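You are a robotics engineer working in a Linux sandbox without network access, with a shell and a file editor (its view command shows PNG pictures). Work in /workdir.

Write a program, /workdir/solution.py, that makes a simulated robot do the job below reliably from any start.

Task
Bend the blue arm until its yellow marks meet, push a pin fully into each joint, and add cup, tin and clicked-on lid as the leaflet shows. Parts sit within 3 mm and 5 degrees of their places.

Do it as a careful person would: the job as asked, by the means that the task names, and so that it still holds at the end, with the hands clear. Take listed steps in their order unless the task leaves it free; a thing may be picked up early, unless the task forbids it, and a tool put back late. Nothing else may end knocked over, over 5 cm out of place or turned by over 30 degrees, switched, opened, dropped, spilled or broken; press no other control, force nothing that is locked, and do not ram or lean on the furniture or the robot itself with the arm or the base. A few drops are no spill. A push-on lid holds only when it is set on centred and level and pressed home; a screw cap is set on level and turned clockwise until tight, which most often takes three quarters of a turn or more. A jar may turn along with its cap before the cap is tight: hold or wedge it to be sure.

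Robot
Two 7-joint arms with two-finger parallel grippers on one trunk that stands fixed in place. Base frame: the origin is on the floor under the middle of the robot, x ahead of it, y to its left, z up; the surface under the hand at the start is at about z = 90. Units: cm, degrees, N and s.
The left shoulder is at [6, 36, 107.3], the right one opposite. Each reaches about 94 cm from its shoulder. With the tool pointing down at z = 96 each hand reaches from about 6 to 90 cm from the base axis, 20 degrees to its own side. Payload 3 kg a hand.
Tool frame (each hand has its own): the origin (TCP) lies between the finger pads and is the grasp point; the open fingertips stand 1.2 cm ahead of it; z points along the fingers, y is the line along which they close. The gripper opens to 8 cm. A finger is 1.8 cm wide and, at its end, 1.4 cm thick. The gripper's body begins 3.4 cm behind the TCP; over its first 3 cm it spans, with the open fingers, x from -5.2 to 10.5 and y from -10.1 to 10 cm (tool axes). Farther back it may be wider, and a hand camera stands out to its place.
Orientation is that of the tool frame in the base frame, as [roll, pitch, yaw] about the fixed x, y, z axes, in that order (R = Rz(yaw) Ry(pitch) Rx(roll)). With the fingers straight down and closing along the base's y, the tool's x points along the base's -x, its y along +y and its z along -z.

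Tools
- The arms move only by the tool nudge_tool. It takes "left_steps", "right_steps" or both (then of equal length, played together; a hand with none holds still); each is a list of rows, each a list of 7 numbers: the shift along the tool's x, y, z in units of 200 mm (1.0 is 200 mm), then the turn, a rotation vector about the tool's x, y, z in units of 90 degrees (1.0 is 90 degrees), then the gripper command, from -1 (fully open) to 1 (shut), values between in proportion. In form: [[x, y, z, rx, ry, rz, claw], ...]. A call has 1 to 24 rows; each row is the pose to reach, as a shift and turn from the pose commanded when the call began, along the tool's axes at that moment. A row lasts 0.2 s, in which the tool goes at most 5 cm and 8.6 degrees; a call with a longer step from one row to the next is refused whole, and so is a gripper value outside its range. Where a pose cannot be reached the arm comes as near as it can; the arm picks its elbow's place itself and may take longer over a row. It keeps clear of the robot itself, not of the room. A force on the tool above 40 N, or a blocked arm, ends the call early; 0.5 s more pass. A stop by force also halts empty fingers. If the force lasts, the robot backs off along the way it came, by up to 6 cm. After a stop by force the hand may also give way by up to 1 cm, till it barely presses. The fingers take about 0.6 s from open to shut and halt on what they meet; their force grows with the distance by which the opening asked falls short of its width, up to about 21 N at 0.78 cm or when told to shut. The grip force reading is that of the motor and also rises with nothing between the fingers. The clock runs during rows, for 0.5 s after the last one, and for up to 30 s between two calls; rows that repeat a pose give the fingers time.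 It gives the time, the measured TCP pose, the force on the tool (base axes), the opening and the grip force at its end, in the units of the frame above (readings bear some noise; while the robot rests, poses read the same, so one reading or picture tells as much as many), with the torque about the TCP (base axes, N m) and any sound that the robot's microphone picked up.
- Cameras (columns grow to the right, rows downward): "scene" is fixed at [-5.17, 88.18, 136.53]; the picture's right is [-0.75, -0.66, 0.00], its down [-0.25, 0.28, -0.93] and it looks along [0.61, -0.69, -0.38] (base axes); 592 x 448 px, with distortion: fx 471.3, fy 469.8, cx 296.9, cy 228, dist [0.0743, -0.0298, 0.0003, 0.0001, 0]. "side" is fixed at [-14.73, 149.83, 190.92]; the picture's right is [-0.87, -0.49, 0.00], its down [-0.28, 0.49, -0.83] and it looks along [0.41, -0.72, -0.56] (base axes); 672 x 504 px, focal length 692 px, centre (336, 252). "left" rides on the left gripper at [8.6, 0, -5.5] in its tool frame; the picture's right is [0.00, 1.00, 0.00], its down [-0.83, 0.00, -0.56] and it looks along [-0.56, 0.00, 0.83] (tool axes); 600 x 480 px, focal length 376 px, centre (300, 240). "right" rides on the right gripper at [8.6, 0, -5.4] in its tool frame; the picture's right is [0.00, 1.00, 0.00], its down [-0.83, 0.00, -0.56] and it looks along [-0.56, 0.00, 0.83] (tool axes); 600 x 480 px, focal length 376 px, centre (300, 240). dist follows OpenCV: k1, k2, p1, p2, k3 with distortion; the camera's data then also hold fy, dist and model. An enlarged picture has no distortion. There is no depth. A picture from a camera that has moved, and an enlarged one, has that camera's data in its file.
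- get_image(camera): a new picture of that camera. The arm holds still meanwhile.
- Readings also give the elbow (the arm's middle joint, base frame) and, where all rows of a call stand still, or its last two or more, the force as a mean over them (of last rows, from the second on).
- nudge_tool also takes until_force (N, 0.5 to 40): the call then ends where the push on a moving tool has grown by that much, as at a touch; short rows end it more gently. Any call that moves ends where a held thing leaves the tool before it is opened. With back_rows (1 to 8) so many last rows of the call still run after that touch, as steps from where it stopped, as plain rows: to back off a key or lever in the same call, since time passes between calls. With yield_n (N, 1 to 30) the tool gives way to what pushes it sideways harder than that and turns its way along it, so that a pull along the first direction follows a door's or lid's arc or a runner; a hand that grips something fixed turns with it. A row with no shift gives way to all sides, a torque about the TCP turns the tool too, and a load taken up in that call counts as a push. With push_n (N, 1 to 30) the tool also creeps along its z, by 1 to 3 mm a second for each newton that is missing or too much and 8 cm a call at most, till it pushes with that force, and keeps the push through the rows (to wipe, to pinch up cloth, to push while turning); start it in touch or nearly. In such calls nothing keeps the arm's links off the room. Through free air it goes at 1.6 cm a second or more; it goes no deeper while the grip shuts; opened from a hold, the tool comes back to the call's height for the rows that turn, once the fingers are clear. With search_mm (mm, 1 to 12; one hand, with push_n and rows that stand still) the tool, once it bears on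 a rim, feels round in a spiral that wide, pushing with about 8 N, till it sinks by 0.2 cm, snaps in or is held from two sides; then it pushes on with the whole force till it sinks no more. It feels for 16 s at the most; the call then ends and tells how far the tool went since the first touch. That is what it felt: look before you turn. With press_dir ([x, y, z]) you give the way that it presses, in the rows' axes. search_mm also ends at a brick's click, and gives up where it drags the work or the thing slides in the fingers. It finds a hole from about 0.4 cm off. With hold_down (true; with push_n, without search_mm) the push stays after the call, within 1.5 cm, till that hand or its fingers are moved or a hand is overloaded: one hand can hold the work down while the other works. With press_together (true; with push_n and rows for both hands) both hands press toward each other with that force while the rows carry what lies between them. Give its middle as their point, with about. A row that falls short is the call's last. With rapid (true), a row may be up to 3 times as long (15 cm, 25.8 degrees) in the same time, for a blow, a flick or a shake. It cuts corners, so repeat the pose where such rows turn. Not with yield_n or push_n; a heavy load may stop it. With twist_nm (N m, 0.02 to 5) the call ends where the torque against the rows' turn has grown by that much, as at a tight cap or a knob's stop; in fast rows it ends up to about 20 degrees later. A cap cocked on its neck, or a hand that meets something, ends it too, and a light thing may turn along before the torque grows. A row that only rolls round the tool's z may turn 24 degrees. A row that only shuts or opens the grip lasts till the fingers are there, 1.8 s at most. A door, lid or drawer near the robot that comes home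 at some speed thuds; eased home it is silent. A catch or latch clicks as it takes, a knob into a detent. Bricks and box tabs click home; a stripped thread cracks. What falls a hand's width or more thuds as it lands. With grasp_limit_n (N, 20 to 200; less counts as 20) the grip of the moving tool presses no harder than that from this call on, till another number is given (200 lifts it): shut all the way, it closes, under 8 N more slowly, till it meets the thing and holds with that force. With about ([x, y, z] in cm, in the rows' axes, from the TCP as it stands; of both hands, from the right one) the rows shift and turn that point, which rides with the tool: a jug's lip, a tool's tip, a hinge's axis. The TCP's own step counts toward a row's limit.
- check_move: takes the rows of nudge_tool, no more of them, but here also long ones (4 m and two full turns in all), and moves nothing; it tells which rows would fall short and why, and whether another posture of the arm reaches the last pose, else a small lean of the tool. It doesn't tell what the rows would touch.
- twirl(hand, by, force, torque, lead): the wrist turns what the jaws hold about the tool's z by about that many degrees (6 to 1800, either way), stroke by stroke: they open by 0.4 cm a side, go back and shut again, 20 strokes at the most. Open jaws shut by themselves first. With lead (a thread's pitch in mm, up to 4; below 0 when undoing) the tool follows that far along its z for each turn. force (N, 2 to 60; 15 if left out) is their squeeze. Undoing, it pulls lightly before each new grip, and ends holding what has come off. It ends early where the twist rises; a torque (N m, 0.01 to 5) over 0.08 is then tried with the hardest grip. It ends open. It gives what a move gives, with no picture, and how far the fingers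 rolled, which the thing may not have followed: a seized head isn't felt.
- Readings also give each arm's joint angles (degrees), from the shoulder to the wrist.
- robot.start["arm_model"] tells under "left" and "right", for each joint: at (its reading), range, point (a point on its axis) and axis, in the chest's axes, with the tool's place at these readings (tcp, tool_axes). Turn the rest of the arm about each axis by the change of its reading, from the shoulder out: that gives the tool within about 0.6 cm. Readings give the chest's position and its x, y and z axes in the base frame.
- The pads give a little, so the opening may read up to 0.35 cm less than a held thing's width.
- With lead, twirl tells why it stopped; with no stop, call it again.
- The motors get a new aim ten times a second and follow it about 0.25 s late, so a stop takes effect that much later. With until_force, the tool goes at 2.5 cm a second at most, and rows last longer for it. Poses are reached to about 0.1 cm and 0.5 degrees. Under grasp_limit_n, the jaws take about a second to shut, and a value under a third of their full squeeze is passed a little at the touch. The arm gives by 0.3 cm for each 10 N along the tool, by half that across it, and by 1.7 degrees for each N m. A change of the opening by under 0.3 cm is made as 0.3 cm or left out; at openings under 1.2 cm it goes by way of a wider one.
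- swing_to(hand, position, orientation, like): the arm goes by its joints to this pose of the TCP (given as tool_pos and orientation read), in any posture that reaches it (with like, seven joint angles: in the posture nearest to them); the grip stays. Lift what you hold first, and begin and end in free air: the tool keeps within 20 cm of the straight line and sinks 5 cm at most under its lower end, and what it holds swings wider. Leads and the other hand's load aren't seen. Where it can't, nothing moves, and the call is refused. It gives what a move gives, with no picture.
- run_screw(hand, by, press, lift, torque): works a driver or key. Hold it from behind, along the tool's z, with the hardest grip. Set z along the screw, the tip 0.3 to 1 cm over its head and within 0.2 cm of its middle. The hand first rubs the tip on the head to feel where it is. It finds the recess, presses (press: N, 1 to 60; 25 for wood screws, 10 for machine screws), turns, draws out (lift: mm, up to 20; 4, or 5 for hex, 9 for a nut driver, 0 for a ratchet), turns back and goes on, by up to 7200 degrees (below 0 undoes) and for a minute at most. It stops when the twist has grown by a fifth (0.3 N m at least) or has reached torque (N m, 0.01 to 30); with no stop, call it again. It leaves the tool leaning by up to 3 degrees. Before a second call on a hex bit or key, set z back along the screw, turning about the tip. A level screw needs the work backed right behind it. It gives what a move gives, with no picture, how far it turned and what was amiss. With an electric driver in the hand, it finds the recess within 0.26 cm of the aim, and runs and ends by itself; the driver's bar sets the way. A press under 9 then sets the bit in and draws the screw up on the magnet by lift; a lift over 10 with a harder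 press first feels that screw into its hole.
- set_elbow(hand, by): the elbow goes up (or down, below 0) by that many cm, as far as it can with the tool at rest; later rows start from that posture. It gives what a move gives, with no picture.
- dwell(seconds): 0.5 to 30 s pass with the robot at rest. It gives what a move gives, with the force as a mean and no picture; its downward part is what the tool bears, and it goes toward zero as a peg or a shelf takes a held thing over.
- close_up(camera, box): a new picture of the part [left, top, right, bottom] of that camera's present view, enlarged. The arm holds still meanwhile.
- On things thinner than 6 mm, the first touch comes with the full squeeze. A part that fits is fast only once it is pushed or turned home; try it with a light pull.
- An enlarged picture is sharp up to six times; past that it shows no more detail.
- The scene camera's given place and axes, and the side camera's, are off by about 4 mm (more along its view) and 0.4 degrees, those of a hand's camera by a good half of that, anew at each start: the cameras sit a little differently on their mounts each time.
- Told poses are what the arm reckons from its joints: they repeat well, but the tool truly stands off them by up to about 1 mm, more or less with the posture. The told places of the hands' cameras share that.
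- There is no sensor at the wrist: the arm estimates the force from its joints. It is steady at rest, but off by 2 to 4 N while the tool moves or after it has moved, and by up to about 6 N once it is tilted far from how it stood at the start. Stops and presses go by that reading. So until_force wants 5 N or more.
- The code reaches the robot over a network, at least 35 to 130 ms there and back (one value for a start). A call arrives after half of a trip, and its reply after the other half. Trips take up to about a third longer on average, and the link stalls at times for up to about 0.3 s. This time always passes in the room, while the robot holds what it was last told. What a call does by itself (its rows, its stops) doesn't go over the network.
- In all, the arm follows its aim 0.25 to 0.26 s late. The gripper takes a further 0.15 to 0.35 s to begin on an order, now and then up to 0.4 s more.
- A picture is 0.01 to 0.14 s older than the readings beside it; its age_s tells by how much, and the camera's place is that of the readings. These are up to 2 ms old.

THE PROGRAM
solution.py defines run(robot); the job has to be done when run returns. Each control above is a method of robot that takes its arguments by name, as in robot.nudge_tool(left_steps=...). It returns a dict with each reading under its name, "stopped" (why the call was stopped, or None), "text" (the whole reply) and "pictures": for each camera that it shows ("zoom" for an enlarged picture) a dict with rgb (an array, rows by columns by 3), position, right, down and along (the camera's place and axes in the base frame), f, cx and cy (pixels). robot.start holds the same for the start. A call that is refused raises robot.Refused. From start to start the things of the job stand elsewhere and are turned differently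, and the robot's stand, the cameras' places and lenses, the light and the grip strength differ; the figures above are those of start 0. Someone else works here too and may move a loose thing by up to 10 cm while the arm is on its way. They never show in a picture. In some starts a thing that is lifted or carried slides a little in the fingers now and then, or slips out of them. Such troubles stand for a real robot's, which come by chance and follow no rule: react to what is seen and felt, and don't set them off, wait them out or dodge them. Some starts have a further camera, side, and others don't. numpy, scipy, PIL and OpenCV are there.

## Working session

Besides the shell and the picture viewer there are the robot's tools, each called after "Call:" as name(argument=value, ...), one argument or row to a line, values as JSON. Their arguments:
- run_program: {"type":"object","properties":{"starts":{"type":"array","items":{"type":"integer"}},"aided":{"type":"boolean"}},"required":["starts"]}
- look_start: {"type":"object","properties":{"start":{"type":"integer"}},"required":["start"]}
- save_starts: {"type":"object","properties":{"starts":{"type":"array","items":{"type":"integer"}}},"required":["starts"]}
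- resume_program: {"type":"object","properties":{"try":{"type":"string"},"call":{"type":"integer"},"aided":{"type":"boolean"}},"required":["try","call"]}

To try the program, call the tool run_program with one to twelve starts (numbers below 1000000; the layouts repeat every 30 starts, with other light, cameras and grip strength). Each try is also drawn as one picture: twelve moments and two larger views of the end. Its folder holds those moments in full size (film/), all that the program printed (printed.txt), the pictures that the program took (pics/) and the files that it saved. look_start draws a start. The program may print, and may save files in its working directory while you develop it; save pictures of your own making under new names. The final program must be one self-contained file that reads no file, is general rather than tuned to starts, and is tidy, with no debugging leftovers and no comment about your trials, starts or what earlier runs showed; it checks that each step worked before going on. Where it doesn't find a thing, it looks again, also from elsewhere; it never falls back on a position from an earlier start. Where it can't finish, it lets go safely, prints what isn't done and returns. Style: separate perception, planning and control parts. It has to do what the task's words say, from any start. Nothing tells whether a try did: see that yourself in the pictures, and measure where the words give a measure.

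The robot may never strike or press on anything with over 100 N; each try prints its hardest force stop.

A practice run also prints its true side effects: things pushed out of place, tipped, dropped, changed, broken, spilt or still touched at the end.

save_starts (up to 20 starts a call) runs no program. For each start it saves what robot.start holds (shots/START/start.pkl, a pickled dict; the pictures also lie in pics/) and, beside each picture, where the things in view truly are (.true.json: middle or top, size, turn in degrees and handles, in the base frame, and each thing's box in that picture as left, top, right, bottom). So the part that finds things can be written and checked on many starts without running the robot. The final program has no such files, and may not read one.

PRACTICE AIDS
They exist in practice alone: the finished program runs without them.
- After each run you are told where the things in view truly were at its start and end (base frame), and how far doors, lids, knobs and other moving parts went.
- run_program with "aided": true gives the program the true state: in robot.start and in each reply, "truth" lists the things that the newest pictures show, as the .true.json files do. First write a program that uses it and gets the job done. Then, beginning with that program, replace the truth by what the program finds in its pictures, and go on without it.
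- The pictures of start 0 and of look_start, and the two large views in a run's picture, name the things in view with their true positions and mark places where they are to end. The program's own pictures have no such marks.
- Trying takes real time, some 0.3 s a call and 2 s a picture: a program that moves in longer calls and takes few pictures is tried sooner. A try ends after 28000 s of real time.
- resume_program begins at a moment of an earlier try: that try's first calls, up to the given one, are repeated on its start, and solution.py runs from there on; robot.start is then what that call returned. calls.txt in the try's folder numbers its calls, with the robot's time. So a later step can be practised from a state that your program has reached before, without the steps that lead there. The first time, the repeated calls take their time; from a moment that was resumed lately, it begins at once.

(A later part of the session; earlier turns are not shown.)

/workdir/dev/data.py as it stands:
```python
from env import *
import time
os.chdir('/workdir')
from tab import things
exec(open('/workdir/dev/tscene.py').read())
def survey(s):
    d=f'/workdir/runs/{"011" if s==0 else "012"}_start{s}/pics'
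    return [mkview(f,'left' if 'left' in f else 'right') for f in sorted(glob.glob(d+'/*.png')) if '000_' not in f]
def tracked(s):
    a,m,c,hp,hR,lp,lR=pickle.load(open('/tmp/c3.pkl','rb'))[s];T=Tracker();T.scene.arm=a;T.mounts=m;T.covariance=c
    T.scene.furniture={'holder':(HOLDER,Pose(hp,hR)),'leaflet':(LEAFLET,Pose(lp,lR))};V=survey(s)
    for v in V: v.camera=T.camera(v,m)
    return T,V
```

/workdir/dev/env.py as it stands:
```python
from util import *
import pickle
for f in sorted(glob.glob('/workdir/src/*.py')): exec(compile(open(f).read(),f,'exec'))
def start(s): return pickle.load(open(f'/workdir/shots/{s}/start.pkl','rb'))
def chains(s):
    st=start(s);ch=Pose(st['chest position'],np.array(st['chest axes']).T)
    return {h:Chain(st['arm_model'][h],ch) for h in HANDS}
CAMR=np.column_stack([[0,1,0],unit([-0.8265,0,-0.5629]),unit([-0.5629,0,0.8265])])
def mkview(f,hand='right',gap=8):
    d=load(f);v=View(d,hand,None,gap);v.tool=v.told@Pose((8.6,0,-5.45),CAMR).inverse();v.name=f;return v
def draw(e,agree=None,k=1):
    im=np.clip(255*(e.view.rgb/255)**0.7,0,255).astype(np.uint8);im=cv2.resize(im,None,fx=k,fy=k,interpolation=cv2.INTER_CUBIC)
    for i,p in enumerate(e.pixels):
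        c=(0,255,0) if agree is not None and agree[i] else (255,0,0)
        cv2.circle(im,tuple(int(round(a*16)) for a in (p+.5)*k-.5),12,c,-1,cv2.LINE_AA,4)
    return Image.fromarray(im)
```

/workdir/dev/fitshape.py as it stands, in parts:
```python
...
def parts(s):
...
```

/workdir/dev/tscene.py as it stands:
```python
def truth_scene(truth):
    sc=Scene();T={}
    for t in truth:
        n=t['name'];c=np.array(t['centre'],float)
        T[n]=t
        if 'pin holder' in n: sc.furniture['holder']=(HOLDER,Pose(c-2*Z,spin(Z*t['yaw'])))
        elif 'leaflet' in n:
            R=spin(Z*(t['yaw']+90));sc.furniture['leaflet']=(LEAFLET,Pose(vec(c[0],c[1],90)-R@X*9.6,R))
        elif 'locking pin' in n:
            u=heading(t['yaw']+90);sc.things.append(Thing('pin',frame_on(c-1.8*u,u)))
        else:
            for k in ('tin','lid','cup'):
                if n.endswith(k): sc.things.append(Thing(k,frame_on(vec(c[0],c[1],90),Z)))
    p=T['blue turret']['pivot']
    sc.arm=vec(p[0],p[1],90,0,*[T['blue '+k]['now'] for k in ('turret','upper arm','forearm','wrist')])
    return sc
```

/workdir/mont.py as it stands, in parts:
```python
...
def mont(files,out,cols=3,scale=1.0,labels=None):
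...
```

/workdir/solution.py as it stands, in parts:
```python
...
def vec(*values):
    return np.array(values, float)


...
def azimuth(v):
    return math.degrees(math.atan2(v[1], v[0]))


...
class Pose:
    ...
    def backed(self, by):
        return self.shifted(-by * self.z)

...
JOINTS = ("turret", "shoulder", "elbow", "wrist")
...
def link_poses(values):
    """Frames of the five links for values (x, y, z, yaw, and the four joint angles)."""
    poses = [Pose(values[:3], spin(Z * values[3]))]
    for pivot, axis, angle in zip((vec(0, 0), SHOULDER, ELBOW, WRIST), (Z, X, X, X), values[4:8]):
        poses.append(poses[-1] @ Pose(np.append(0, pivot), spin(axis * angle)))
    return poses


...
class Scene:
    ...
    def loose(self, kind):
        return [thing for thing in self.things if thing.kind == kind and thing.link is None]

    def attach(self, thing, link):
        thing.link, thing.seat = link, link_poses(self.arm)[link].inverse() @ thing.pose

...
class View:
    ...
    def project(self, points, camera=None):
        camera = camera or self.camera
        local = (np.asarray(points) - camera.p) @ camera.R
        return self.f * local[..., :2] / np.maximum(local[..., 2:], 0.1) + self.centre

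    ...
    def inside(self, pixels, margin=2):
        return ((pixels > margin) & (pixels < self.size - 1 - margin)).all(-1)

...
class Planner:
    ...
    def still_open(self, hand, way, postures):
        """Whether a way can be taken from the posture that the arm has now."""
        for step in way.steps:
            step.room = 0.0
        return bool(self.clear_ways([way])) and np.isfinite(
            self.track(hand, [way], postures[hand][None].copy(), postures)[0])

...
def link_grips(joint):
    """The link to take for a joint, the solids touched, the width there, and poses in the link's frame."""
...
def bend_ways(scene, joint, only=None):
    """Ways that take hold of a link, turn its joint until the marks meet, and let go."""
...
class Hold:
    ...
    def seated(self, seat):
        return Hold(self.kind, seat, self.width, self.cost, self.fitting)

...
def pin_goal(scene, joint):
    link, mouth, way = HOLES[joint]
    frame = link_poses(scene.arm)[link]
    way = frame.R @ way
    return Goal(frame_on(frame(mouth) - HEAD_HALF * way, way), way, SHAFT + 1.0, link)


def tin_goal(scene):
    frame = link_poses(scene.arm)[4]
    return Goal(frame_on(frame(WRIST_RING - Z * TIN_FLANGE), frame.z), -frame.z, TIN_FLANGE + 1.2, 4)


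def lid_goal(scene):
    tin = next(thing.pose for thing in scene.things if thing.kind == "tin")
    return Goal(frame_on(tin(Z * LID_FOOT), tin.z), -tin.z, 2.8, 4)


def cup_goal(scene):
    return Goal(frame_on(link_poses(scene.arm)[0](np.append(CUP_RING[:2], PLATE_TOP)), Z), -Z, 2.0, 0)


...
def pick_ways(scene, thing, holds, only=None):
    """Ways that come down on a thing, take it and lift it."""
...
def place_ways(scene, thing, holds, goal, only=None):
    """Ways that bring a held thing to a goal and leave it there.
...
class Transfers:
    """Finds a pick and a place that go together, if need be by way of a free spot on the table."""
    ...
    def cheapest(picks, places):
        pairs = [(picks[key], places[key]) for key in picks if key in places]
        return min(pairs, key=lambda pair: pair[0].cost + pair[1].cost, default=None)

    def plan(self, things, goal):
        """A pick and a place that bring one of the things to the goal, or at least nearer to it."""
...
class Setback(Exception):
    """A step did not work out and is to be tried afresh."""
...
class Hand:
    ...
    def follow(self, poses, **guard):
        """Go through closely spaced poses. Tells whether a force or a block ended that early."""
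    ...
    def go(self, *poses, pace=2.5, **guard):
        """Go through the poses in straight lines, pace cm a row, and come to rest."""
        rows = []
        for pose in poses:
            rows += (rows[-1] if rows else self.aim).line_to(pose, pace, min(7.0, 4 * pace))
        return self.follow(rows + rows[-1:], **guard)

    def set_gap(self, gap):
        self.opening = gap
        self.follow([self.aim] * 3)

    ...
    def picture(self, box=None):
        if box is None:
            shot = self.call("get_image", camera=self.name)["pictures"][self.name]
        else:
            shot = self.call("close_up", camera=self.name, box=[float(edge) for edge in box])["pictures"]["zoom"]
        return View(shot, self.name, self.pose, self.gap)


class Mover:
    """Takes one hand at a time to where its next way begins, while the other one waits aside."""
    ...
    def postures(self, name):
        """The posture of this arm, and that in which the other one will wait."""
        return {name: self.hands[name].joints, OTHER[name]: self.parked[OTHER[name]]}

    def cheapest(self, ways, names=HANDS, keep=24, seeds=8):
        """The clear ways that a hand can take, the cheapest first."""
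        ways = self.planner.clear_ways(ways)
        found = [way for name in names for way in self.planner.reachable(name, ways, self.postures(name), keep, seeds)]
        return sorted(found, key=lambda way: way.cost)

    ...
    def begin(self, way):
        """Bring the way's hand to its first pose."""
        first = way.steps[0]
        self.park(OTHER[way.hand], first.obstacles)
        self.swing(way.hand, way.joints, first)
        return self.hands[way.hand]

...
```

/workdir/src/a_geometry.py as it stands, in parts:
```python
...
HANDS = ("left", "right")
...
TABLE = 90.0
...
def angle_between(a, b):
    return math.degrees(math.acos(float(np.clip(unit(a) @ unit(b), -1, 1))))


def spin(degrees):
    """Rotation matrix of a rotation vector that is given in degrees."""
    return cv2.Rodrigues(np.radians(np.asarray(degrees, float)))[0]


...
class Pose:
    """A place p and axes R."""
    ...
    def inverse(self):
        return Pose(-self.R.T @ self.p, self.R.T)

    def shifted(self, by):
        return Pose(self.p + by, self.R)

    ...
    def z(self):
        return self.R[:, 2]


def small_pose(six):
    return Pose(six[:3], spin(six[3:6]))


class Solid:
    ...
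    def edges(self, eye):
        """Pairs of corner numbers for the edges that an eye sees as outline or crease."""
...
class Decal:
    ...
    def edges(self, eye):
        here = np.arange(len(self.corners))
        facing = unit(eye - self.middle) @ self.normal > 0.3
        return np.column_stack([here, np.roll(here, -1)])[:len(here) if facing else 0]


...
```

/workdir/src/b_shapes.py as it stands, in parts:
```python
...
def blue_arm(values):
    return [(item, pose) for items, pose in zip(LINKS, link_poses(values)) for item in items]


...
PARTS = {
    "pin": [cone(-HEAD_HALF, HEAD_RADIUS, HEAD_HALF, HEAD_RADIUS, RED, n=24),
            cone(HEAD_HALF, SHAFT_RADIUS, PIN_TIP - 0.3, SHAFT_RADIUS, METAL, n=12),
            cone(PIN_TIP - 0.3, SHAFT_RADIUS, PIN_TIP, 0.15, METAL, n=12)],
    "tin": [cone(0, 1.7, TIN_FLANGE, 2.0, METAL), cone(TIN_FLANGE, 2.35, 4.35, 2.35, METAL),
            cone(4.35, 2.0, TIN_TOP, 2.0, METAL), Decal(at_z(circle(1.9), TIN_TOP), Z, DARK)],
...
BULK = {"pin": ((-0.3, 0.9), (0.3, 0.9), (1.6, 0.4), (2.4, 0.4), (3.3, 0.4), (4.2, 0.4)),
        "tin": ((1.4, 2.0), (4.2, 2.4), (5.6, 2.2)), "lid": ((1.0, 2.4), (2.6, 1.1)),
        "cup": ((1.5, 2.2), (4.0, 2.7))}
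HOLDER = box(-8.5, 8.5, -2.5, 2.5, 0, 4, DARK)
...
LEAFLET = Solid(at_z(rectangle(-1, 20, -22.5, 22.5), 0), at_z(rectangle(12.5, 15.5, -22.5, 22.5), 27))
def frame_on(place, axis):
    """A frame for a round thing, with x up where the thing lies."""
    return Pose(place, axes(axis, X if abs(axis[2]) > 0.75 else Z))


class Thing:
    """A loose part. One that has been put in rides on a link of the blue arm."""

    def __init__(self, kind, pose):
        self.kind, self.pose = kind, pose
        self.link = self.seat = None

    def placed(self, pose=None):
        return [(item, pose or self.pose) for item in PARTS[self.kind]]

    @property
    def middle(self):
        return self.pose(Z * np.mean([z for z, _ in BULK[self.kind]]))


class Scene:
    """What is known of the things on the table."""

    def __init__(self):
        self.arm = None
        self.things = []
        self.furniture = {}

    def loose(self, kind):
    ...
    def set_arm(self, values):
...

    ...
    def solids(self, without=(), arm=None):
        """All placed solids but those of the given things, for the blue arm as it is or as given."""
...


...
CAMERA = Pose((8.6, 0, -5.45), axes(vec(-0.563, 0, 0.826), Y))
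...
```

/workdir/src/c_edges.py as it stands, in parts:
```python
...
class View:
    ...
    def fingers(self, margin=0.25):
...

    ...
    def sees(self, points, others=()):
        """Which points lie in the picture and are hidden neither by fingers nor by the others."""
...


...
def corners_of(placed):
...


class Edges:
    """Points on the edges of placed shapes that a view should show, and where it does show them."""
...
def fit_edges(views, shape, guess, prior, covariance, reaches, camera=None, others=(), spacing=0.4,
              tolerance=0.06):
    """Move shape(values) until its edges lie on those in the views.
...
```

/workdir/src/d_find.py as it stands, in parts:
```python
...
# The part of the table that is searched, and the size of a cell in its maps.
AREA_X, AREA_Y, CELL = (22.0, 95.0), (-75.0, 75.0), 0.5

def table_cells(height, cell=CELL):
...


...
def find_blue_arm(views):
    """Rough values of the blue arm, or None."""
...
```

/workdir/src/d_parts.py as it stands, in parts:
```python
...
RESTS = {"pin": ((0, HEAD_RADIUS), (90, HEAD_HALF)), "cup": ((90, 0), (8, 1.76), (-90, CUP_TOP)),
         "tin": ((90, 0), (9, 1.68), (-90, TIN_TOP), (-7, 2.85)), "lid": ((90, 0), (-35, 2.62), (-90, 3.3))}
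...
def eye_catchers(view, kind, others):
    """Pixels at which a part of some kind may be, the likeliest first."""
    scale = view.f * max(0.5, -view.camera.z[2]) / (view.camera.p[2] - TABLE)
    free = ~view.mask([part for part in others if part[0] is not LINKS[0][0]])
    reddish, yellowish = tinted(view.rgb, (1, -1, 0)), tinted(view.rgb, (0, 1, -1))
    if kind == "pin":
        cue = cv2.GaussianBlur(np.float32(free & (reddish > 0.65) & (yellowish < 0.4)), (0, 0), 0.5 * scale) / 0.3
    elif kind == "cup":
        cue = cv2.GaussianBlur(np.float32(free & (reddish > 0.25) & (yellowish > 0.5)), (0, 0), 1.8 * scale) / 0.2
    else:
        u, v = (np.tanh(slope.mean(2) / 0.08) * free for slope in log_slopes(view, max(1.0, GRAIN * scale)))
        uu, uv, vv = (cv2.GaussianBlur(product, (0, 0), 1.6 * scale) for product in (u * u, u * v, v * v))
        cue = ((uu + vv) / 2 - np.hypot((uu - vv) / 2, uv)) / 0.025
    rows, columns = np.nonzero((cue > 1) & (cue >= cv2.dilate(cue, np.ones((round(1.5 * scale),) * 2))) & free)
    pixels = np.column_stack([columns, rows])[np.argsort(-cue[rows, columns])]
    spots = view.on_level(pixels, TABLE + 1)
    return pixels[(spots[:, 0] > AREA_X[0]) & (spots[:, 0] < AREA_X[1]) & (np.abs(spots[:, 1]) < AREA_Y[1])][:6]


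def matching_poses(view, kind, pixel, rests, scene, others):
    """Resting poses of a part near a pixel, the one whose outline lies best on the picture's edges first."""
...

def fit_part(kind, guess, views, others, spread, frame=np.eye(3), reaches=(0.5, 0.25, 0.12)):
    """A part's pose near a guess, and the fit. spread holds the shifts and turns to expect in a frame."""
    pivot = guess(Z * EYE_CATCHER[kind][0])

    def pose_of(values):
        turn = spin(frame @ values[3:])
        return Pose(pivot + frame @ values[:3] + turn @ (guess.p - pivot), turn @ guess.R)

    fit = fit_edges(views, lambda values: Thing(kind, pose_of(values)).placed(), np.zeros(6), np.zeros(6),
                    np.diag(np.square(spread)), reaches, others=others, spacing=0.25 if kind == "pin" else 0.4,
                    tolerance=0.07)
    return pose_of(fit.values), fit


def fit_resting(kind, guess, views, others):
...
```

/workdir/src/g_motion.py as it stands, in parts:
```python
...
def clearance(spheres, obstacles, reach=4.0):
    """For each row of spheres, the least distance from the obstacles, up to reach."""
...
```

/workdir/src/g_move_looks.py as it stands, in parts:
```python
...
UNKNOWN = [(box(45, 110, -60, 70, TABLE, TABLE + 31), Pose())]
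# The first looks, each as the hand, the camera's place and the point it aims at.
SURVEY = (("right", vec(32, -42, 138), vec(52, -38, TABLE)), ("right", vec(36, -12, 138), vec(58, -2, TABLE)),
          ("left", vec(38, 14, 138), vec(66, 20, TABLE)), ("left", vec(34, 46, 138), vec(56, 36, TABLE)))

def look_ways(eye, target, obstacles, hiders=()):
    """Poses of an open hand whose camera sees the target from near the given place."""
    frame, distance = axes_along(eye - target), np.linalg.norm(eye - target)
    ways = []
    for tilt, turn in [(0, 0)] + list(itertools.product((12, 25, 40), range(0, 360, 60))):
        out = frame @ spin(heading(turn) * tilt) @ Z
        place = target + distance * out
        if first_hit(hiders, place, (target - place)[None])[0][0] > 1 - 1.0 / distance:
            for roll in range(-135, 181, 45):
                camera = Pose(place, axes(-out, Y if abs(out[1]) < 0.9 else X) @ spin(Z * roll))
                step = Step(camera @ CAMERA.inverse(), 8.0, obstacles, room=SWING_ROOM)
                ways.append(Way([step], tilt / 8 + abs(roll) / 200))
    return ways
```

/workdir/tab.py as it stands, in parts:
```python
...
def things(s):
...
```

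```bash
cd /workdir; cat > src/e_tracker.py <<'EOF'


# --------------------------------------------------------------------------
# Perception: keeping the scene up to date
# --------------------------------------------------------------------------

COUNTS = {"cup": 1, "pin": 4, "tin": 1, "lid": 1}
MOUNT_SPREAD = (0.2, 0.2, 0.3, 0.25, 0.25, 0.25)
# How far the blue arm may seem to shift from one look to the next, since the told poses err.
DRIFT = (0.04, 0.04, 0.04, 0.02, 0.2, 0.2, 0.2, 0.3)
TRUSTED = 0.52


class Tracker:
    """Follows the things on the table, and learns how each hand's camera truly sits on its mount."""

    def __init__(self):
        self.scene = Scene()
        self.mounts = np.zeros(12)
        self.covariance = np.diag(np.square((1, 1, 0.1, 4, 10, 10, 10, 25) + 2 * MOUNT_SPREAD))
        self.unseen = table_cells(TABLE + 1, 3.0).reshape(-1, 3)

    @staticmethod
    def camera(view, mounts):
        mount, first = view.tool @ CAMERA, 6 * HANDS.index(view.hand)
        return mount @ small_pose(mounts[first:first + 6]) @ mount.inverse() @ view.told

    def survey(self, views):
        """Find the blue arm, the furniture and the parts. Tells whether the blue arm was found."""
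        scene = self.scene
        scene.arm = find_blue_arm(views)
        if scene.arm is None or not self.fit_arm(views, (2.0, 1.5, 1.0, 0.6, 0.3, 0.15)):
            return False
        for name, solid, find in (("holder", HOLDER, find_holder), ("leaflet", LEAFLET, find_leaflet)):
            pose = find(views, scene.solids())
            if pose is not None:
                scene.furniture[name] = (solid, pose)
        self.search(views)
        return True

    def fit_arm(self, views, reaches):
        scene = self.scene
        others = [part for thing in scene.things for part in thing.placed()] + list(scene.furniture.values())
        prior = np.append(scene.arm, self.mounts)
        fit = fit_edges(views, lambda values: blue_arm(values[:8]), prior, prior, self.covariance, reaches,
                        lambda values, i: self.camera(views[i], values[8:]), others, 0.5)
        good = fit.quality > 0.6 and fit.count > 40
        if good:
            self.covariance, self.mounts = fit.covariance, fit.values[8:]
            scene.set_arm(fit.values[:8])
        for view in views:
            view.camera = self.camera(view, self.mounts)
        return good

    def expect(self, joint, angle, spread):
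        """Take in that a joint has been turned to about some angle."""
        values = self.scene.arm.copy()
        values[4 + joint] = angle
        self.scene.set_arm(values)
        self.covariance[4 + joint, 4 + joint] += spread ** 2

    def doubt(self, joint):
        """The uncertainty of a joint's angle."""
        return math.sqrt(self.covariance[4 + joint, 4 + joint])

    def follow_arm(self, view):
        """Refit the blue arm, within wider bounds if need be. Tells whether the view shows it."""
        self.covariance[:8, :8] += np.diag(np.square(DRIFT))
        if self.fit_arm([view], (0.5, 0.25, 0.12)):
            return True
        before = self.covariance.copy()
        self.covariance[4:8, 4:8] += np.eye(4) * 8.0 ** 2
        if self.fit_arm([view], (2.0, 1.2, 0.6, 0.3, 0.15)):
            return True
        self.covariance = before
        return False

    def follow_parts(self, view, held=None):
        """Refit the loose parts that the view should show, and look for any that have been moved."""
        scene = self.scene
        for thing in scene.things:
            others = scene.solids([thing])
            if thing.link is None and thing is not held and view.sees(thing.skin(), others).mean() > 0.75:
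                pose, fit = fit_resting(thing.kind, thing.pose, [view], others)
                thing.sure = fit.quality > TRUSTED
                if thing.sure:
                    thing.pose, thing.view = frame_on(pose.p, pose.z), view
        self.search([view])

    def missing(self, kind):
        return COUNTS[kind] - sum(thing.sure for thing in self.scene.things if thing.kind == kind)

    def search(self, views):
        scene = self.scene
        for kind, view in itertools.product(COUNTS, views):
            for rests in (RESTS[kind][:1], RESTS[kind][1:]):
                if self.missing(kind) > 0 or (rests[0] == RESTS[kind][0] and kind in ("pin", "cup")):
                    self.search_view(kind, rests, view, views)
        for kind in COUNTS:
            if self.missing(kind) <= 0:
                scene.things = [thing for thing in scene.things if thing.sure or thing.kind != kind]
        for view in views:
            self.unseen = self.unseen[~view.sees(self.unseen, scene.solids())] if len(self.unseen) else self.unseen

    def search_view(self, kind, rests, view, views):
        scene = self.scene

        def known():
            return scene.solids([thing for thing in scene.things if not thing.sure])

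        for pixel in eye_catchers(view, kind, known()):
            fits = [fit_resting(kind, guess, views, known())
                    for guess in distinct(matching_poses(view, kind, pixel, rests, scene, known()))[:3]]
            if fits:
                pose, fit = max(fits, key=lambda pair: pair[1].quality)
                thing = Thing(kind, frame_on(pose.p, pose.z), view)
                if fit.quality > TRUSTED and fit.count > 25 and clearance(thing.bulk(), known()) > -0.7:
                    scene.things.append(thing)

    def measure(self, thing, guesses, view, spread, frame):
        """Fit a part from several guesses. Gives its pose, or None where the view does not show it."""
        others = self.scene.solids([thing])
        fits = [fit_part(thing.kind, guess, [view], others, spread, frame, (0.7, 0.35, 0.18, 0.1))
                for guess in guesses]
        pose, fit = max(fits, key=lambda pair: pair[1].count * pair[1].quality)
        self.last=fit
        return pose if fit.quality > TRUSTED and fit.count > 15 else None

    def in_hand(self, thing, view):
        """The pose of a held part, which may have slid or turned between the fingers."""
        tool = view.tool
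        guesses = [tool @ Pose(R=spin(Y * turn)) @ tool.inverse() @ thing.pose for turn in (0, -15, 15, -30, 30)]
        return self.measure(thing, guesses, view, (0.6, 0.12, 0.6, 1.5, 10, 1.5), tool.R)

    def in_place(self, thing, goal, view):
        """The pose of a part that has been left at its goal, and may stand proud of it."""
        guesses = [goal.pose.shifted(-proud * goal.way) for proud in (0, 0.7, 1.4, 2.1)]
        return self.measure(thing, guesses, view, (0.2, 0.2, 0.6, 4, 4, 1), goal.pose.R)
EOF
python3 - <<'EOF'
p='/workdir/src/b_shapes.py';s=open(p).read()
a=s.index('class Thing:');b=s.index('class Scene:')
s=s[:a]+'''class Thing:
    """A part, and the view in which it was last seen. One that has been put in rides on a link of the blue arm."""

    def __init__(self, kind, pose, view=None):
        self.kind, self.pose, self.view = kind, pose, view
        self.link = self.seat = None
        self.sure = True

    def placed(self, pose=None):
        return [(item, pose or self.pose) for item in PARTS[self.kind]]

    def skin(self):
        return corners_of(self.placed())[::5]

    def bulk(self):
        return np.array([(*self.pose(Z * z), radius) for z, radius in BULK[self.kind]])

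    @property
    def middle(self):
        return self.bulk()[:, :3].mean(0)


'''+s[b:]
open(p,'w').write(s)
p='/workdir/src/d_parts.py';s=open(p).read()
s=s.replace('''def fit_part(kind''','''def distinct(poses):
    """Those of the poses whose axes differ well from all before them."""
    kept = []
    for pose in poses:
        if all(angle_between(pose.z, other.z) > 30 for other in kept):
            kept.append(pose)
    return kept


def fit_part(kind''').replace("< AREA_Y[1])][:6]","< AREA_Y[1])][:8]")
open(p,'w').write(s)
EOF
cd dev; cat >> data.py <<'EOF'
def compare(T,sc):
    out=[]
    for th in sc.things:
        c=[t for t in T.scene.things if t.kind==th.kind and np.linalg.norm(t.pose.p-th.pose.p)<3]
        out.append(f'{th.kind} '+(f'{np.linalg.norm(c[0].pose.p-th.pose.p):.1f}/{angle_between(c[0].pose.z,th.pose.z):.0f}' if c else 'MISSING'))
    return ' | '.join(out)+f' n={len(T.scene.things)}'
EOF
cat > c5.py <<'EOF'
from data import *
for s in map(int,sys.argv[1:]):
    sc=truth_scene(things(str(s)));T=Tracker();V=survey(s);t=time.time();T.survey(V)
    print(s,compare(T,sc),'%.1fs'%(time.time()-t))
EOF
python3 c5.py 0 1 2 3 4 5 & python3 c5.py 6 7 8 9 10 11; wait
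```

```text
6 pin 0.3/3 | pin 0.2/3 | pin 0.2/8 | pin 0.2/4 | cup 0.3/1 | lid 0.2/0 | tin 0.2/0 n=7 17.1s
7 pin 0.2/8 | pin 0.2/2 | pin 0.1/5 | pin 0.1/4 | cup 0.2/1 | lid 0.2/0 | tin 0.2/0 n=8 15.4s
8 pin 0.3/4 | pin 0.1/1 | pin 0.3/1 | pin 0.2/0 | cup 0.1/1 | lid 0.1/0 | tin 0.1/0 n=7 15.0s
9 pin 0.2/3 | pin 0.3/1 | pin 0.3/4 | pin 0.4/4 | cup 0.2/0 | lid 0.2/0 | tin 0.2/1 n=7 14.7s
10 pin 0.4/5 | pin 0.2/5 | pin 0.3/7 | pin 0.4/2 | cup 0.2/1 | lid 0.2/0 | tin 0.2/1 n=7 13.9s
11 pin 0.3/4 | pin 0.3/2 | pin 0.2/5 | pin 0.4/1 | cup 0.2/1 | lid 0.3/0 | tin 0.2/1 n=7 15.2s
0 pin 0.3/0 | pin 0.3/1 | pin 0.3/2 | pin 0.2/4 | cup 0.3/1 | lid 0.3/0 | tin 0.2/1 n=7 17.9s
1 pin 0.2/4 | pin 0.2/5 | pin 0.2/8 | pin 0.2/5 | cup 0.1/0 | lid 0.1/0 | tin 0.1/0 n=7 16.3s
2 pin 0.2/2 | pin 0.2/4 | pin 0.1/6 | pin 0.1/1 | cup 0.1/0 | lid 0.2/0 | tin 0.2/1 n=7 15.1s
3 pin 0.2/2 | pin 0.1/5 | pin 0.1/1 | pin 0.2/1 | cup 0.2/1 | lid 0.2/0 | tin 0.2/0 n=7 17.3s
4 pin 0.1/2 | pin 0.3/2 | pin 0.1/1 | pin 0.1/1 | cup 0.2/0 | lid 0.3/0 | tin MISSING n=7 37.0s
5 pin 0.1/2 | pin 0.3/2 | pin 0.1/2 | pin 0.1/10 | cup 0.1/0 | lid 0.2/1 | tin 0.2/0 n=7 11.3s
```

```bash
cd /workdir/dev; cat > c6.py <<'EOF'
from data import *
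ims=[]
for s in (4,7):
    sc=truth_scene(things(str(s)));T=Tracker();V=survey(s);T.survey(V)
    for th in T.scene.things:
        e=min(np.linalg.norm(t.pose.p-th.pose.p) for t in sc.things if t.kind==th.kind)
        print(s,th.kind,th.pose.p.round(1),th.pose.z.round(2),round(e,1))
        if e>1 or (th.kind=='pin' and s==7):
            p,f=fit_resting(th.kind,th.pose,V,T.scene.solids([th]));print('   ',f.quality,f.count,[len(a) for a in f.agree])
            for e_,a in zip(f.edges,f.agree):
                if len(a)>10 and (e>1 or e_.view is th.view):
                    c=(e_.pixels.mean(0)*5).astype(int);ims.append(draw(e_,a,5).crop((c[0]-200,c[1]-200,c[0]+200,c[1]+200)))
mont(ims,'/tmp/m.png',4)
EOF
python3 c6.py
```

```text
4 cup [ 55.1 -15.2  90. ] [ 0. -0.  1.] 0.2
4 pin [41.2 26.9 90.8] [-0.58  0.82  0.02] 0.1
4 pin [75.9 42.8 90.9] [-1.    0.    0.01] 0.1
4 pin [69.6 37.6 90.9] [ 0.98 -0.21 -0.03] 0.3
4 pin [51.4 46.  90.8] [ 0.93  0.37 -0.03] 0.1
4 tin [ 19.4 -25.8  92.2] [ 0.64 -0.76  0.03] 55.1
    0.703125 45 [64, 0, 0, 0]
4 lid [ 70.  -26.7  90. ] [-0.    0.01  1.  ] 0.3
7 cup [ 66.8 -40.9  89.9] [ 0.   -0.02  1.  ] 0.2
7 pin [46.2  4.6 90.8] [0.42 0.9  0.12] 0.2
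    0.6666666666666666 174 [12, 80, 84, 85]
7 pin [40.3 30.5 90.9] [0.82 0.56 0.06] 0.1
    0.634453781512605 151 [0, 81, 79, 78]
7 pin [63.7 16.3 90.8] [-0.99  0.17  0.03] 0.2
    0.6233183856502242 139 [0, 85, 85, 53]
7 pin [62.1 40.4 90.8] [-0.96  0.27 -0.03] 0.1
    0.6984126984126984 176 [0, 82, 85, 85]
7 tin [ 60.3 -25.7  89.9] [-0.  0.  1.] 0.2
7 lid [ 70.9 -31.9  89.9] [-0.01  0.01  1.  ] 0.2
7 lid [ 23.  -21.5  90. ] [-0.   -0.01  1.  ] 48.9
    0.6428571428571429 27 [42, 0, 0, 0]
```

View /tmp/m.png

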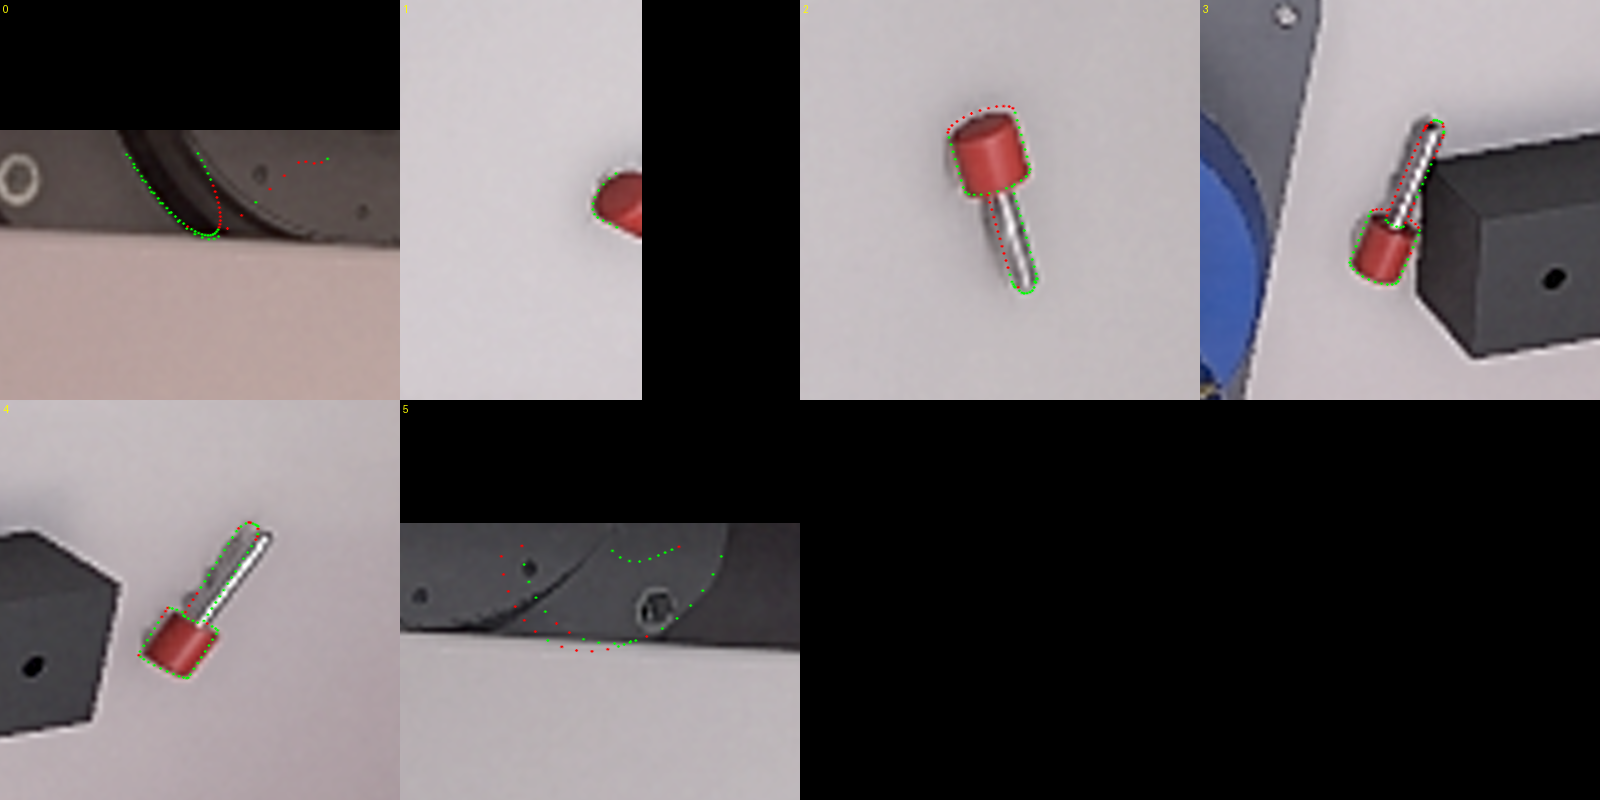

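```bash
cd /workdir; python3 - <<'EOF'
p='/workdir/src/e_tracker.py';s=open(p).read()
s=s.replace('''                if fit.quality > TRUSTED and fit.count > 25 and clearance(thing.bulk(), known()) > -0.7:
''','''                whole = view.inside(view.project(thing.skin())).all() and view.sees(thing.skin(), known()).mean() > 0.4
                if whole and fit.quality > TRUSTED and fit.count > 25 and clearance(thing.bulk(), known()) > -0.7:
''')
open(p,'w').write(s)
p='/workdir/src/d_find.py';s=open(p).read()
s=s.replace("(22.0, 95.0)","(26.0, 95.0)")
open(p,'w').write(s)
p='/workdir/src/g_move_looks.py';s=open(p).read()
a=s.index('SURVEY =');b=s.index('def look_ways')
s=s[:a]+'''SURVEY = (("right", vec(32, -42, 138), vec(56, -38, TABLE)), ("right", vec(36, -12, 138), vec(62, -4, TABLE)),
          ("right", vec(50, -28, 140), vec(78, 6, TABLE + 6)), ("left", vec(38, 14, 138), vec(68, 20, TABLE)),
          ("left", vec(52, 44, 141), vec(78, 18, TABLE + 4)), ("left", vec(34, 46, 138), vec(58, 38, TABLE)))


'''+s[b:]
open(p,'w').write(s)
EOF
cat > src/k_job.py <<'EOF'


# --------------------------------------------------------------------------
# The job
# --------------------------------------------------------------------------

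# How far from its mark each joint may stand for its pin to go in.
JOINT_TOLERANCE = (0.7, 1.3, 1.3, 1.3)
TOUCH = {"until_force": 12.0}
ATTEMPTS = 8


class Job:
    def __init__(self, robot):
        self.mover, self.tracker = Mover(robot), Tracker()
        self.scene, self.planner = self.tracker.scene, self.mover.planner
        self.transfers = Transfers(self.planner, self.scene, self.mover.postures)
        self.held = None
        self.filled = {}

    # Looking

    def look_from(self, eye, target, names=HANDS):
        known = self.scene.arm is not None
        obstacles = self.scene.solids() if known else UNKNOWN
        ways = self.mover.cheapest(look_ways(eye, target, obstacles, obstacles if known else ()), names, 60, 4)
        if not ways:
            raise Setback("no place to look from")
        hand = self.mover.begin(ways[0])
        if hand.opening < 8:
            hand.set_gap(8.0)
        return hand

    def survey(self):
        for hand in self.mover.hands.values():
            hand.go(hand.pose.shifted(Z * max(0, 130 - hand.pose.p[2])), pace=4)
        views = [self.look_from(eye, target, [name]).picture() for name, eye, target in SURVEY]
        if not self.tracker.survey(views):
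            raise Setback("the blue arm was not found")
        log("survey", self.scene.arm, self.tracker.mounts, [(t.kind, t.pose.p) for t in self.scene.things], [(k, p.p, azimuth(p.R[:, 0])) for k, (_, p) in self.scene.furniture.items()])

    def observe(self, hand):
        """Take a picture and bring the scene up to date."""
        view = hand.picture()
        view.shows_arm = self.tracker.follow_arm(view)
        self.tracker.follow_parts(view, self.held)
        log("  look", view.shows_arm, self.scene.arm)
        return view

    def checked(self, hand, ways):
        """The first of the ways that the hand can take from where it stands."""
        for way in sorted(ways, key=lambda way: way.cost):
            if self.planner.still_open(hand.name, way, self.mover.postures(hand.name)):
                return way
        raise Setback("the way is no longer free")

    # Bending

    def bend(self, joint):
        scene = self.scene
        ways = self.mover.cheapest(bend_ways(scene, joint))
        if not ways:
            raise Setback(f"no way to take hold of the {JOINTS[joint]}")
        hand, grip = self.mover.begin(ways[0]), ways[0].choice
        log("bend", joint, hand.name, hand.joints, ways[0].cost)
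        opening = ways[0].steps[0].gap
        self.observe(hand)
        way = self.checked(hand, bend_ways(scene, joint, grip))
        link, _, width, _ = link_grips(joint)
        arc = []
        for angle in np.linspace(scene.arm[4 + joint], 0, 2 + int(abs(scene.arm[4 + joint]) / 2.5)):
            arc.append(link_poses(with_angle(scene.arm, joint, angle))[link] @ grip)
        hand.set_gap(opening)
        hand.go(*way.poses[:2])
        try:
            if hand.go(arc[0], pace=0.5, **TOUCH):
                raise Setback(f"the hand met something at the {JOINTS[joint]}")
            hand.set_gap(0.0)
            log("  grip", hand.gap, hand.force)
            if abs(hand.gap - width) > 0.5:
                raise Setback(f"the {JOINTS[joint]} is not between the fingers")
            stopped = hand.follow(arc + arc[-1:])
            log("  turned", stopped, hand.force, (hand.aim.inverse() @ hand.pose).p)
            self.tracker.expect(joint, 0.0, 15.0 if stopped else 2.0)
        finally:
            hand.set_gap(opening)
            hand.go(hand.aim.backed(9))
        hand.set_gap(8.0)
        self.observe(hand)

    def align(self, joint):
        """Bring a joint's marks together."""
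        for _ in range(ATTEMPTS):
            if abs(self.scene.arm[4 + joint]) < JOINT_TOLERANCE[joint]:
                return
            try:
                self.bend(joint)
            except Setback as setback:
                print(f"Bending the {JOINTS[joint]}: {setback}.")
        raise Setback(f"the marks of the {JOINTS[joint]} do not meet")

    # Carrying

    def pick(self, way):
        thing, hold = way.thing, way.hold
        hand = self.mover.begin(way)
        log("pick", thing.kind, thing.pose.p, hand.name, hand.joints, way.cost, hold.seat.z, hold.width, way.choice)
        hand.set_gap(8.0)
        was = thing.pose
        view = self.observe(hand)
        if thing not in self.scene.things or not thing.sure:
            raise Setback(f"the {thing.kind} is not where it was")
        log("  seen", thing.view is view, thing.pose.p, thing.pose.z)
        clear, raised, grip = self.checked(hand, pick_ways(self.scene, thing, [hold], way.choice)).poses[:3]
        hand.set_gap(hold.opening)
        hand.go(clear)
        try:
            if hand.go(raised, grip, pace=0.4, **TOUCH):
                raise Setback(f"the hand met something at the {thing.kind}")
            hand.set_gap(0.0)
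            log("  grip", hand.gap, hand.force)
            if not self.holds(hand, hold):
                raise Setback(f"the {thing.kind} is not between the fingers")
        except Setback:
            hand.set_gap(hold.opening)
            hand.go(raised, clear, pace=1.0)
            self.observe(hand)
            raise
        self.held, self.hold, self.carrier = thing, hold, hand
        hand.go(raised, clear, pace=1.0)

    @staticmethod
    def holds(hand, hold):
        return hold.width - 0.45 < hand.gap < hold.width + 0.4

    def inspect_load(self):
        """Make sure that the part is still held, and measure how it sits between the fingers."""
        hand, thing = self.carrier, self.held
        thing.pose = hand.pose @ self.hold.seat
        if not self.holds(hand, self.hold):
            self.held, thing.sure = None, False
            raise Setback(f"the {thing.kind} slipped out of the fingers")
        view = self.observe(hand)
        pose = self.tracker.in_hand(thing, view)
        log("  held", self.tracker.last.quality, self.tracker.last.count, pose and ((view.tool.inverse() @ pose).p, (view.tool.inverse() @ pose).z))
        if pose is not None:
            thing.pose, self.hold = pose, self.hold.seated(view.tool.inverse() @ pose)

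    def place(self, way, goal_of):
        thing, hand = self.held, self.mover.begin(way)
        log("place", thing.kind, hand.joints, way.cost, way.choice, way.goal.pose.p)
        for index in (0, 1):
            self.inspect_load()
            way = self.checked(hand, place_ways(self.scene, thing, [self.hold], goal_of(), way.choice))
            hand.go(*way.poses[index:2], pace=1.0)
        goal, poses = way.goal, way.poses
        stopped = hand.go(poses[2], pace=0.2, **TOUCH)
        short = (poses[2].p - hand.pose.p) @ goal.way
        log("  in", stopped, short, hand.force, goal.pose.p)
        if short > 0.5:
            hand.go(poses[1], poses[0], pace=0.6)
            raise Setback(f"the {thing.kind} did not go in")
        if thing.kind == "lid" and goal.link is not None:
            self.press_lid(hand, goal)
        hand.set_gap(self.hold.opening)
        self.held, thing.pose = None, goal.pose
        if thing.kind == "pin" and goal.link is not None:
            self.press_pin(hand, goal, *poses[3:5])
        hand.go(*poses[-2:], pace=1.0)
        if goal.link is not None:
            self.scene.attach(thing, goal.link)
        hand.set_gap(8.0)
        view = self.observe(hand)
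        pose = self.tracker.in_place(thing, goal_of(), view)
        log("  left", self.tracker.last.quality, self.tracker.last.count, pose and ((goal_of().pose.inverse() @ pose).p, (goal_of().pose.inverse() @ pose).z))

    def press_pin(self, hand, goal, behind, home):
        hand.go(behind, pace=0.5)
        hand.set_gap(0.0)
        stopped = hand.go(home.shifted(0.3 * goal.way), pace=0.15, until_force=14.0)
        log("  pressed", stopped, (home.p - hand.pose.p) @ goal.way, hand.force, self.mover.readings["text"][-200:] if "heard" in self.mover.readings["text"] else "")

    def press_lid(self, hand, goal):
        for k in range(8):
            stopped = hand.go(hand.aim.shifted(0.15 * goal.way), pace=0.1)
            log("  lid", stopped, hand.pose.p, hand.force, "heard" in self.mover.readings["text"])
            if -hand.force @ goal.way > 30:
                break

    def fit(self, kind, goal_of):
        pair = self.transfers.plan(self.scene.loose(kind), goal_of())
        if pair is None:
            raise Setback(f"no way to bring a {kind} to its place")
        self.pick(pair[0])
        if pair[1].goal.link is None:
            self.place(pair[1], lambda: pair[1].goal)
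            return self.fit(kind, goal_of)
        self.place(pair[1], goal_of)

    def run(self):
        self.survey()
        for joint in range(4):
            self.align(joint)
        for joint in range(4):
            self.align(joint)
            self.fit("pin", lambda: pin_goal(self.scene, joint))
        self.fit("tin", lambda: tin_goal(self.scene))
        self.fit("lid", lambda: lid_goal(self.scene))
        self.fit("cup", lambda: cup_goal(self.scene))


def with_angle(values, joint, angle):
    values = values.copy()
    values[4 + joint] = angle
    return values


def run(robot):
    try:
        Job(robot).run()
    except Setback as setback:
        print(f"Not done: {setback}.")
EOF
cat > dev/log.py <<'EOF'


def log(*items):
    def f(x):
        if isinstance(x, np.ndarray): return "[" + " ".join(f"{v:.2f}" if abs(x).max() < 130 and len(x) != 7 else f"{v:.0f}" for v in x) + "]"
        if isinstance(x, (float, np.floating)): return f"{x:.2f}"
        if isinstance(x, (list, tuple)): return "(" + " ".join(f(v) for v in x) + ")"
        return str(x)
    with open("log.txt", "a") as out: out.write(" ".join(f(x) for x in items) + "\n")
EOF
cat > build.sh <<'EOF'
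cd /workdir; cat src/*.py dev/log.py > solution.py; python3 -m py_compile solution.py
EOF
sh build.sh
```

```text
(no output)
```

Call:
run_program(
  starts=[1],
)

```text
start 1: the program ran to its end; ended at 223 s after 121 calls; force stops 0; side effects: none; picture: runs/013_start1/film.png
truly, at the start (base frame, cm): red locking pin middle [49.3, 34.1, 90.8], turned -120.0 degrees; red locking pin middle [66.8, 23.2, 90.8], turned 108.0 degrees; red locking pin middle [45.9, 44.4, 90.8], turned 107.0 degrees; red locking pin middle [57.0, 49.9, 90.8], turned -131.0 degrees; small shaker tin middle [50.2, -27.0, 93.5], turned 150.0 degrees; small orange cup middle [58.2, -44.5, 92.6], turned -43.0 degrees; small shaker lid middle [62.9, -25.0, 91.7], turned 82.0 degrees; blue forearm middle [74.1, -7.6, 108.7], turned to -60.0 degrees (shut -90.0, open 15.0); blue wrist middle [75.9, -15.6, 105.1], turned to 45.0 degrees (shut -45.0, open 75.0); blue upper arm middle [65.6, 2.4, 105.8], turned to 30.0 degrees (shut -30.0, open 45.0); pin holder middle [60.0, 31.0, 92.0], turned -90.0 degrees; blue turret middle [64.0, 8.8, 96.9], turned to 30.0 degrees (shut -45.0, open 60.0); leaflet middle [87.7, 25.7, 103.3], turned -83.0 degrees
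truly, at the end (base frame, cm): red locking pin middle [49.3, 34.1, 90.8], turned -120.0 degrees; red locking pin middle [66.8, 23.2, 90.8], turned 108.0 degrees; red locking pin middle [45.9, 44.4, 90.8], turned 107.0 degrees; red locking pin middle [57.0, 49.9, 90.8], turned -131.0 degrees; small shaker tin middle [50.2, -27.0, 93.5], turned 150.0 degrees; small orange cup middle [58.2, -44.5, 92.6], turned -43.0 degrees; small shaker lid middle [62.9, -25.0, 91.7], turned 82.0 degrees; pin holder middle [60.0, 31.0, 92.0], turned -90.0 degrees; leaflet middle [87.7, 25.7, 103.3], turned -83.0 degrees; blue turret middle [64.1, 8.5, 96.9], turned to 0.0 degrees (shut -45.0, open 60.0)
truly, parts that move: blue forearm turns from -90 (shut) to 15 (open) degrees: -60 at the start, -60 to 1.1 on the way, 0 at the end; blue wrist turns from -45 (shut) to 75 (open) degrees: 45 at the start, 0.9 to 45.1 on the way, 0.9 at the end; blue upper arm turns from -30 (shut) to 45 (open) degrees: 30 at the start, -0.4 to 30.1 on the way, -0.3 at the end; blue turret turns from -45 (shut) to 60 (open) degrees: 30 at the start, 0 to 31 on the way, 0 at the end
Not done: the way is no longer free.
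```

```bash
cd /workdir; cat runs/013_start1/log.txt; tail -12 runs/013_start1/calls.txt | cut -c1-200
```

```text
survey [63.49 8.60 90.01 -0.20 30.20 30.12 -60.22 45.47] [0.03 0.09 -0.32 -0.05 -0.15 -0.09 -0.09 -0.10 0.12 -0.07 -0.35 0.19] ((cup [58.10 -44.62 90.02]) (pin [47.91 35.16 90.58]) (pin [68.46 23.79 90.62]) (pin [47.70 45.06 90.70]) (pin [55.62 51.25 90.73]) (tin [50.16 -26.97 90.00]) (lid [62.80 -24.98 90.01])) ((holder [60.00 31.00 90.00] 90.00) (leaflet [78.29 26.96 90.00] 8.00))
bend 0 left [8 1 16 116 39 35 -62] 0.62
  look True [63.55 8.70 90.03 -0.17 30.16 30.07 -60.14 45.52]
  grip 2.02 [-3.70 -1.80 -1.10]
  turned False [-1.20 -2.60 -0.30] [-0.12 -0.06 0.05]
  look True [63.59 8.66 90.07 -0.12 0.48 30.36 -60.24 45.34]
bend 1 left [0 6 20 106 41 60 -89] 0.22
  look True [63.62 8.71 90.11 -0.12 0.38 30.50 -60.41 45.32]
  grip 2.02 [-3.30 -0.20 -0.30]
  turned False [-6.60 -5.70 -7.90] [0.10 -0.21 0.42]
  look True [63.58 8.73 90.03 -0.12 0.43 2.45 -60.30 45.26]
bend 1 left [-13 6 19 114 71 73 -116] 0.23
  look True [63.57 8.76 90.04 -0.11 0.42 2.44 -60.31 45.26]
  grip 2.02 [-4.20 0.40 -0.30]
  turned False [-6.80 -2.10 -2.30] [-0.01 -0.14 0.13]
  look True [63.59 8.80 90.02 -0.11 0.69 1.00 -60.27 45.26]
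bend 2 right [28 36 3 32 -6 114 -63] 1.18
  look True [63.52 8.73 90.06 -0.10 0.76 0.50 -60.45 45.11]
  grip 2.18 [-0.70 -1.60 2.30]
  turned False [0.00 -3.60 2.60] [-0.04 -0.03 -0.15]
  look True [63.53 8.67 90.10 -0.09 1.04 0.75 -1.36 45.11]
bend 2 right [10 8 0 104 58 70 -104] 0.44
  look True [63.50 8.66 90.12 -0.08 1.13 1.00 -1.31 45.11]
  grip 2.18 [0.40 -2.70 1.70]
  turned False [-2.00 -3.00 2.30] [-0.00 -0.01 -0.09]
  look True [63.47 8.65 90.10 -0.08 1.39 1.16 -0.70 45.08]
bend 3 right [3 12 -1 116 68 72 -125] 1.16
  look True [63.49 8.67 90.07 -0.07 1.24 1.18 -0.45 45.18]
  grip 5.17 [0.30 0.60 3.50]
  turned False [-1.00 -2.70 -1.00] [0.10 -0.04 0.04]
  look True [63.50 8.66 90.04 -0.08 1.26 1.08 -0.57 2.26]
bend 3 right [16 4 -3 108 28 65 -90] 0.35
  look True [63.52 8.67 90.03 -0.08 1.25 1.04 -0.87 2.98]
  grip 5.17 [-0.40 -1.40 1.10]
  turned False [-0.70 -2.30 -1.20] [0.00 0.01 0.03]
  look True [63.53 8.68 90.03 -0.09 1.22 0.79 -1.20 1.37]
bend 3 right [16 4 -3 107 26 66 -88] 0.30
  look True [63.50 8.70 90.02 -0.09 1.21 0.58 -1.48 2.08]
  grip 5.17 [1.10 -0.20 2.20]
  turned False [0.90 -0.90 1.70] [0.00 -0.03 -0.02]
  look True [63.50 8.73 90.02 -0.09 1.18 0.36 -1.63 1.21]
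bend 0 left [5 6 -1 117 75 76 60] 1.00
  look True [63.38 8.64 90.01 -0.09 1.06 0.13 -1.46 1.41]
  grip 2.02 [-1.10 -0.30 0.00]
  turned False [-0.50 -1.80 0.00] [-0.01 -0.04 0.02]
  look True [63.36 8.59 89.98 -0.08 0.22 0.09 -1.30 1.43]
pick pin [55.78 51.43 90.74] left [-12 -4 -8 134 21 43 -77] 0.96 [-0.97 -0.00 0.26] 1.60 (0 0)
  look False [63.36 8.59 89.98 -0.08 0.22 0.09 -1.30 1.43]
  seen True [55.95 50.86 90.12] [0.76 -0.65 0.04]
110 201.9 s nudge_tool
111 203.6 s nudge_tool
112 206.3 s nudge_tool
113 208.1 s nudge_tool
114 209.4 s nudge_tool
115 211.1 s nudge_tool
116 212.7 s nudge_tool
117 214.6 s nudge_tool
118 214.7 s get_image
119 221.2 s swing_to
120 222.5 s nudge_tool
121 222.6 s get_image
```

```bash
cd /workdir/dev; cat >> data.py <<'EOF'
def pics(run): 
    return [mkview(f,'left' if 'left' in f else 'right') for f in sorted(glob.glob(f'/workdir/runs/{run}/pics/*.png')) if '000_' not in f]
EOF
cat > c7.py <<'EOF'
from data import *
V=pics('013_start1');print(len(V))
T=Tracker();T.mounts=vec(0.03,0.09,-0.32,-0.05,-0.15,-0.09,-0.09,-0.10,0.12,-0.07,-0.35,0.19)
v=V[-1];v.camera=T.camera(v,T.mounts);sc=truth_scene(things('1'));ims=[]
th=min(sc.things,key=lambda t:np.linalg.norm(t.pose.p-vec(56,51,91)))
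p,f=fit_resting('pin',th.pose,[v],[]);print(th.pose.p,p.p,f.quality,v.camera.p)
e=f.edges[0];c=(e.pixels.mean(0)*5).astype(int);ims.append(draw(e,f.agree[0],5).crop((c[0]-300,c[1]-240,c[0]+300,c[1]+240)))
e=Edges(v,th.placed(),[],0.25);ims.append(draw(e,None,5).crop((c[0]-300,c[1]-240,c[0]+300,c[1]+240)))
ims.append(draw(e,None,1))
for i in (-4,-2,-10):
    v=V[i];v.camera=T.camera(v,T.mounts);e=Edges(v,blue_arm(vec(63.5,8.6,90,0,0,-.3,0,.9)));ims.append(draw(e,None,1))
mont(ims,'/tmp/m.png',3)
EOF
python3 c7.py
```

```text
25
[55.64152276 51.08090625 90.8       ] [55.94251502 50.93817841 90.28251181] 1.0 [ 48.11694367  58.29860144 104.57235042]
```

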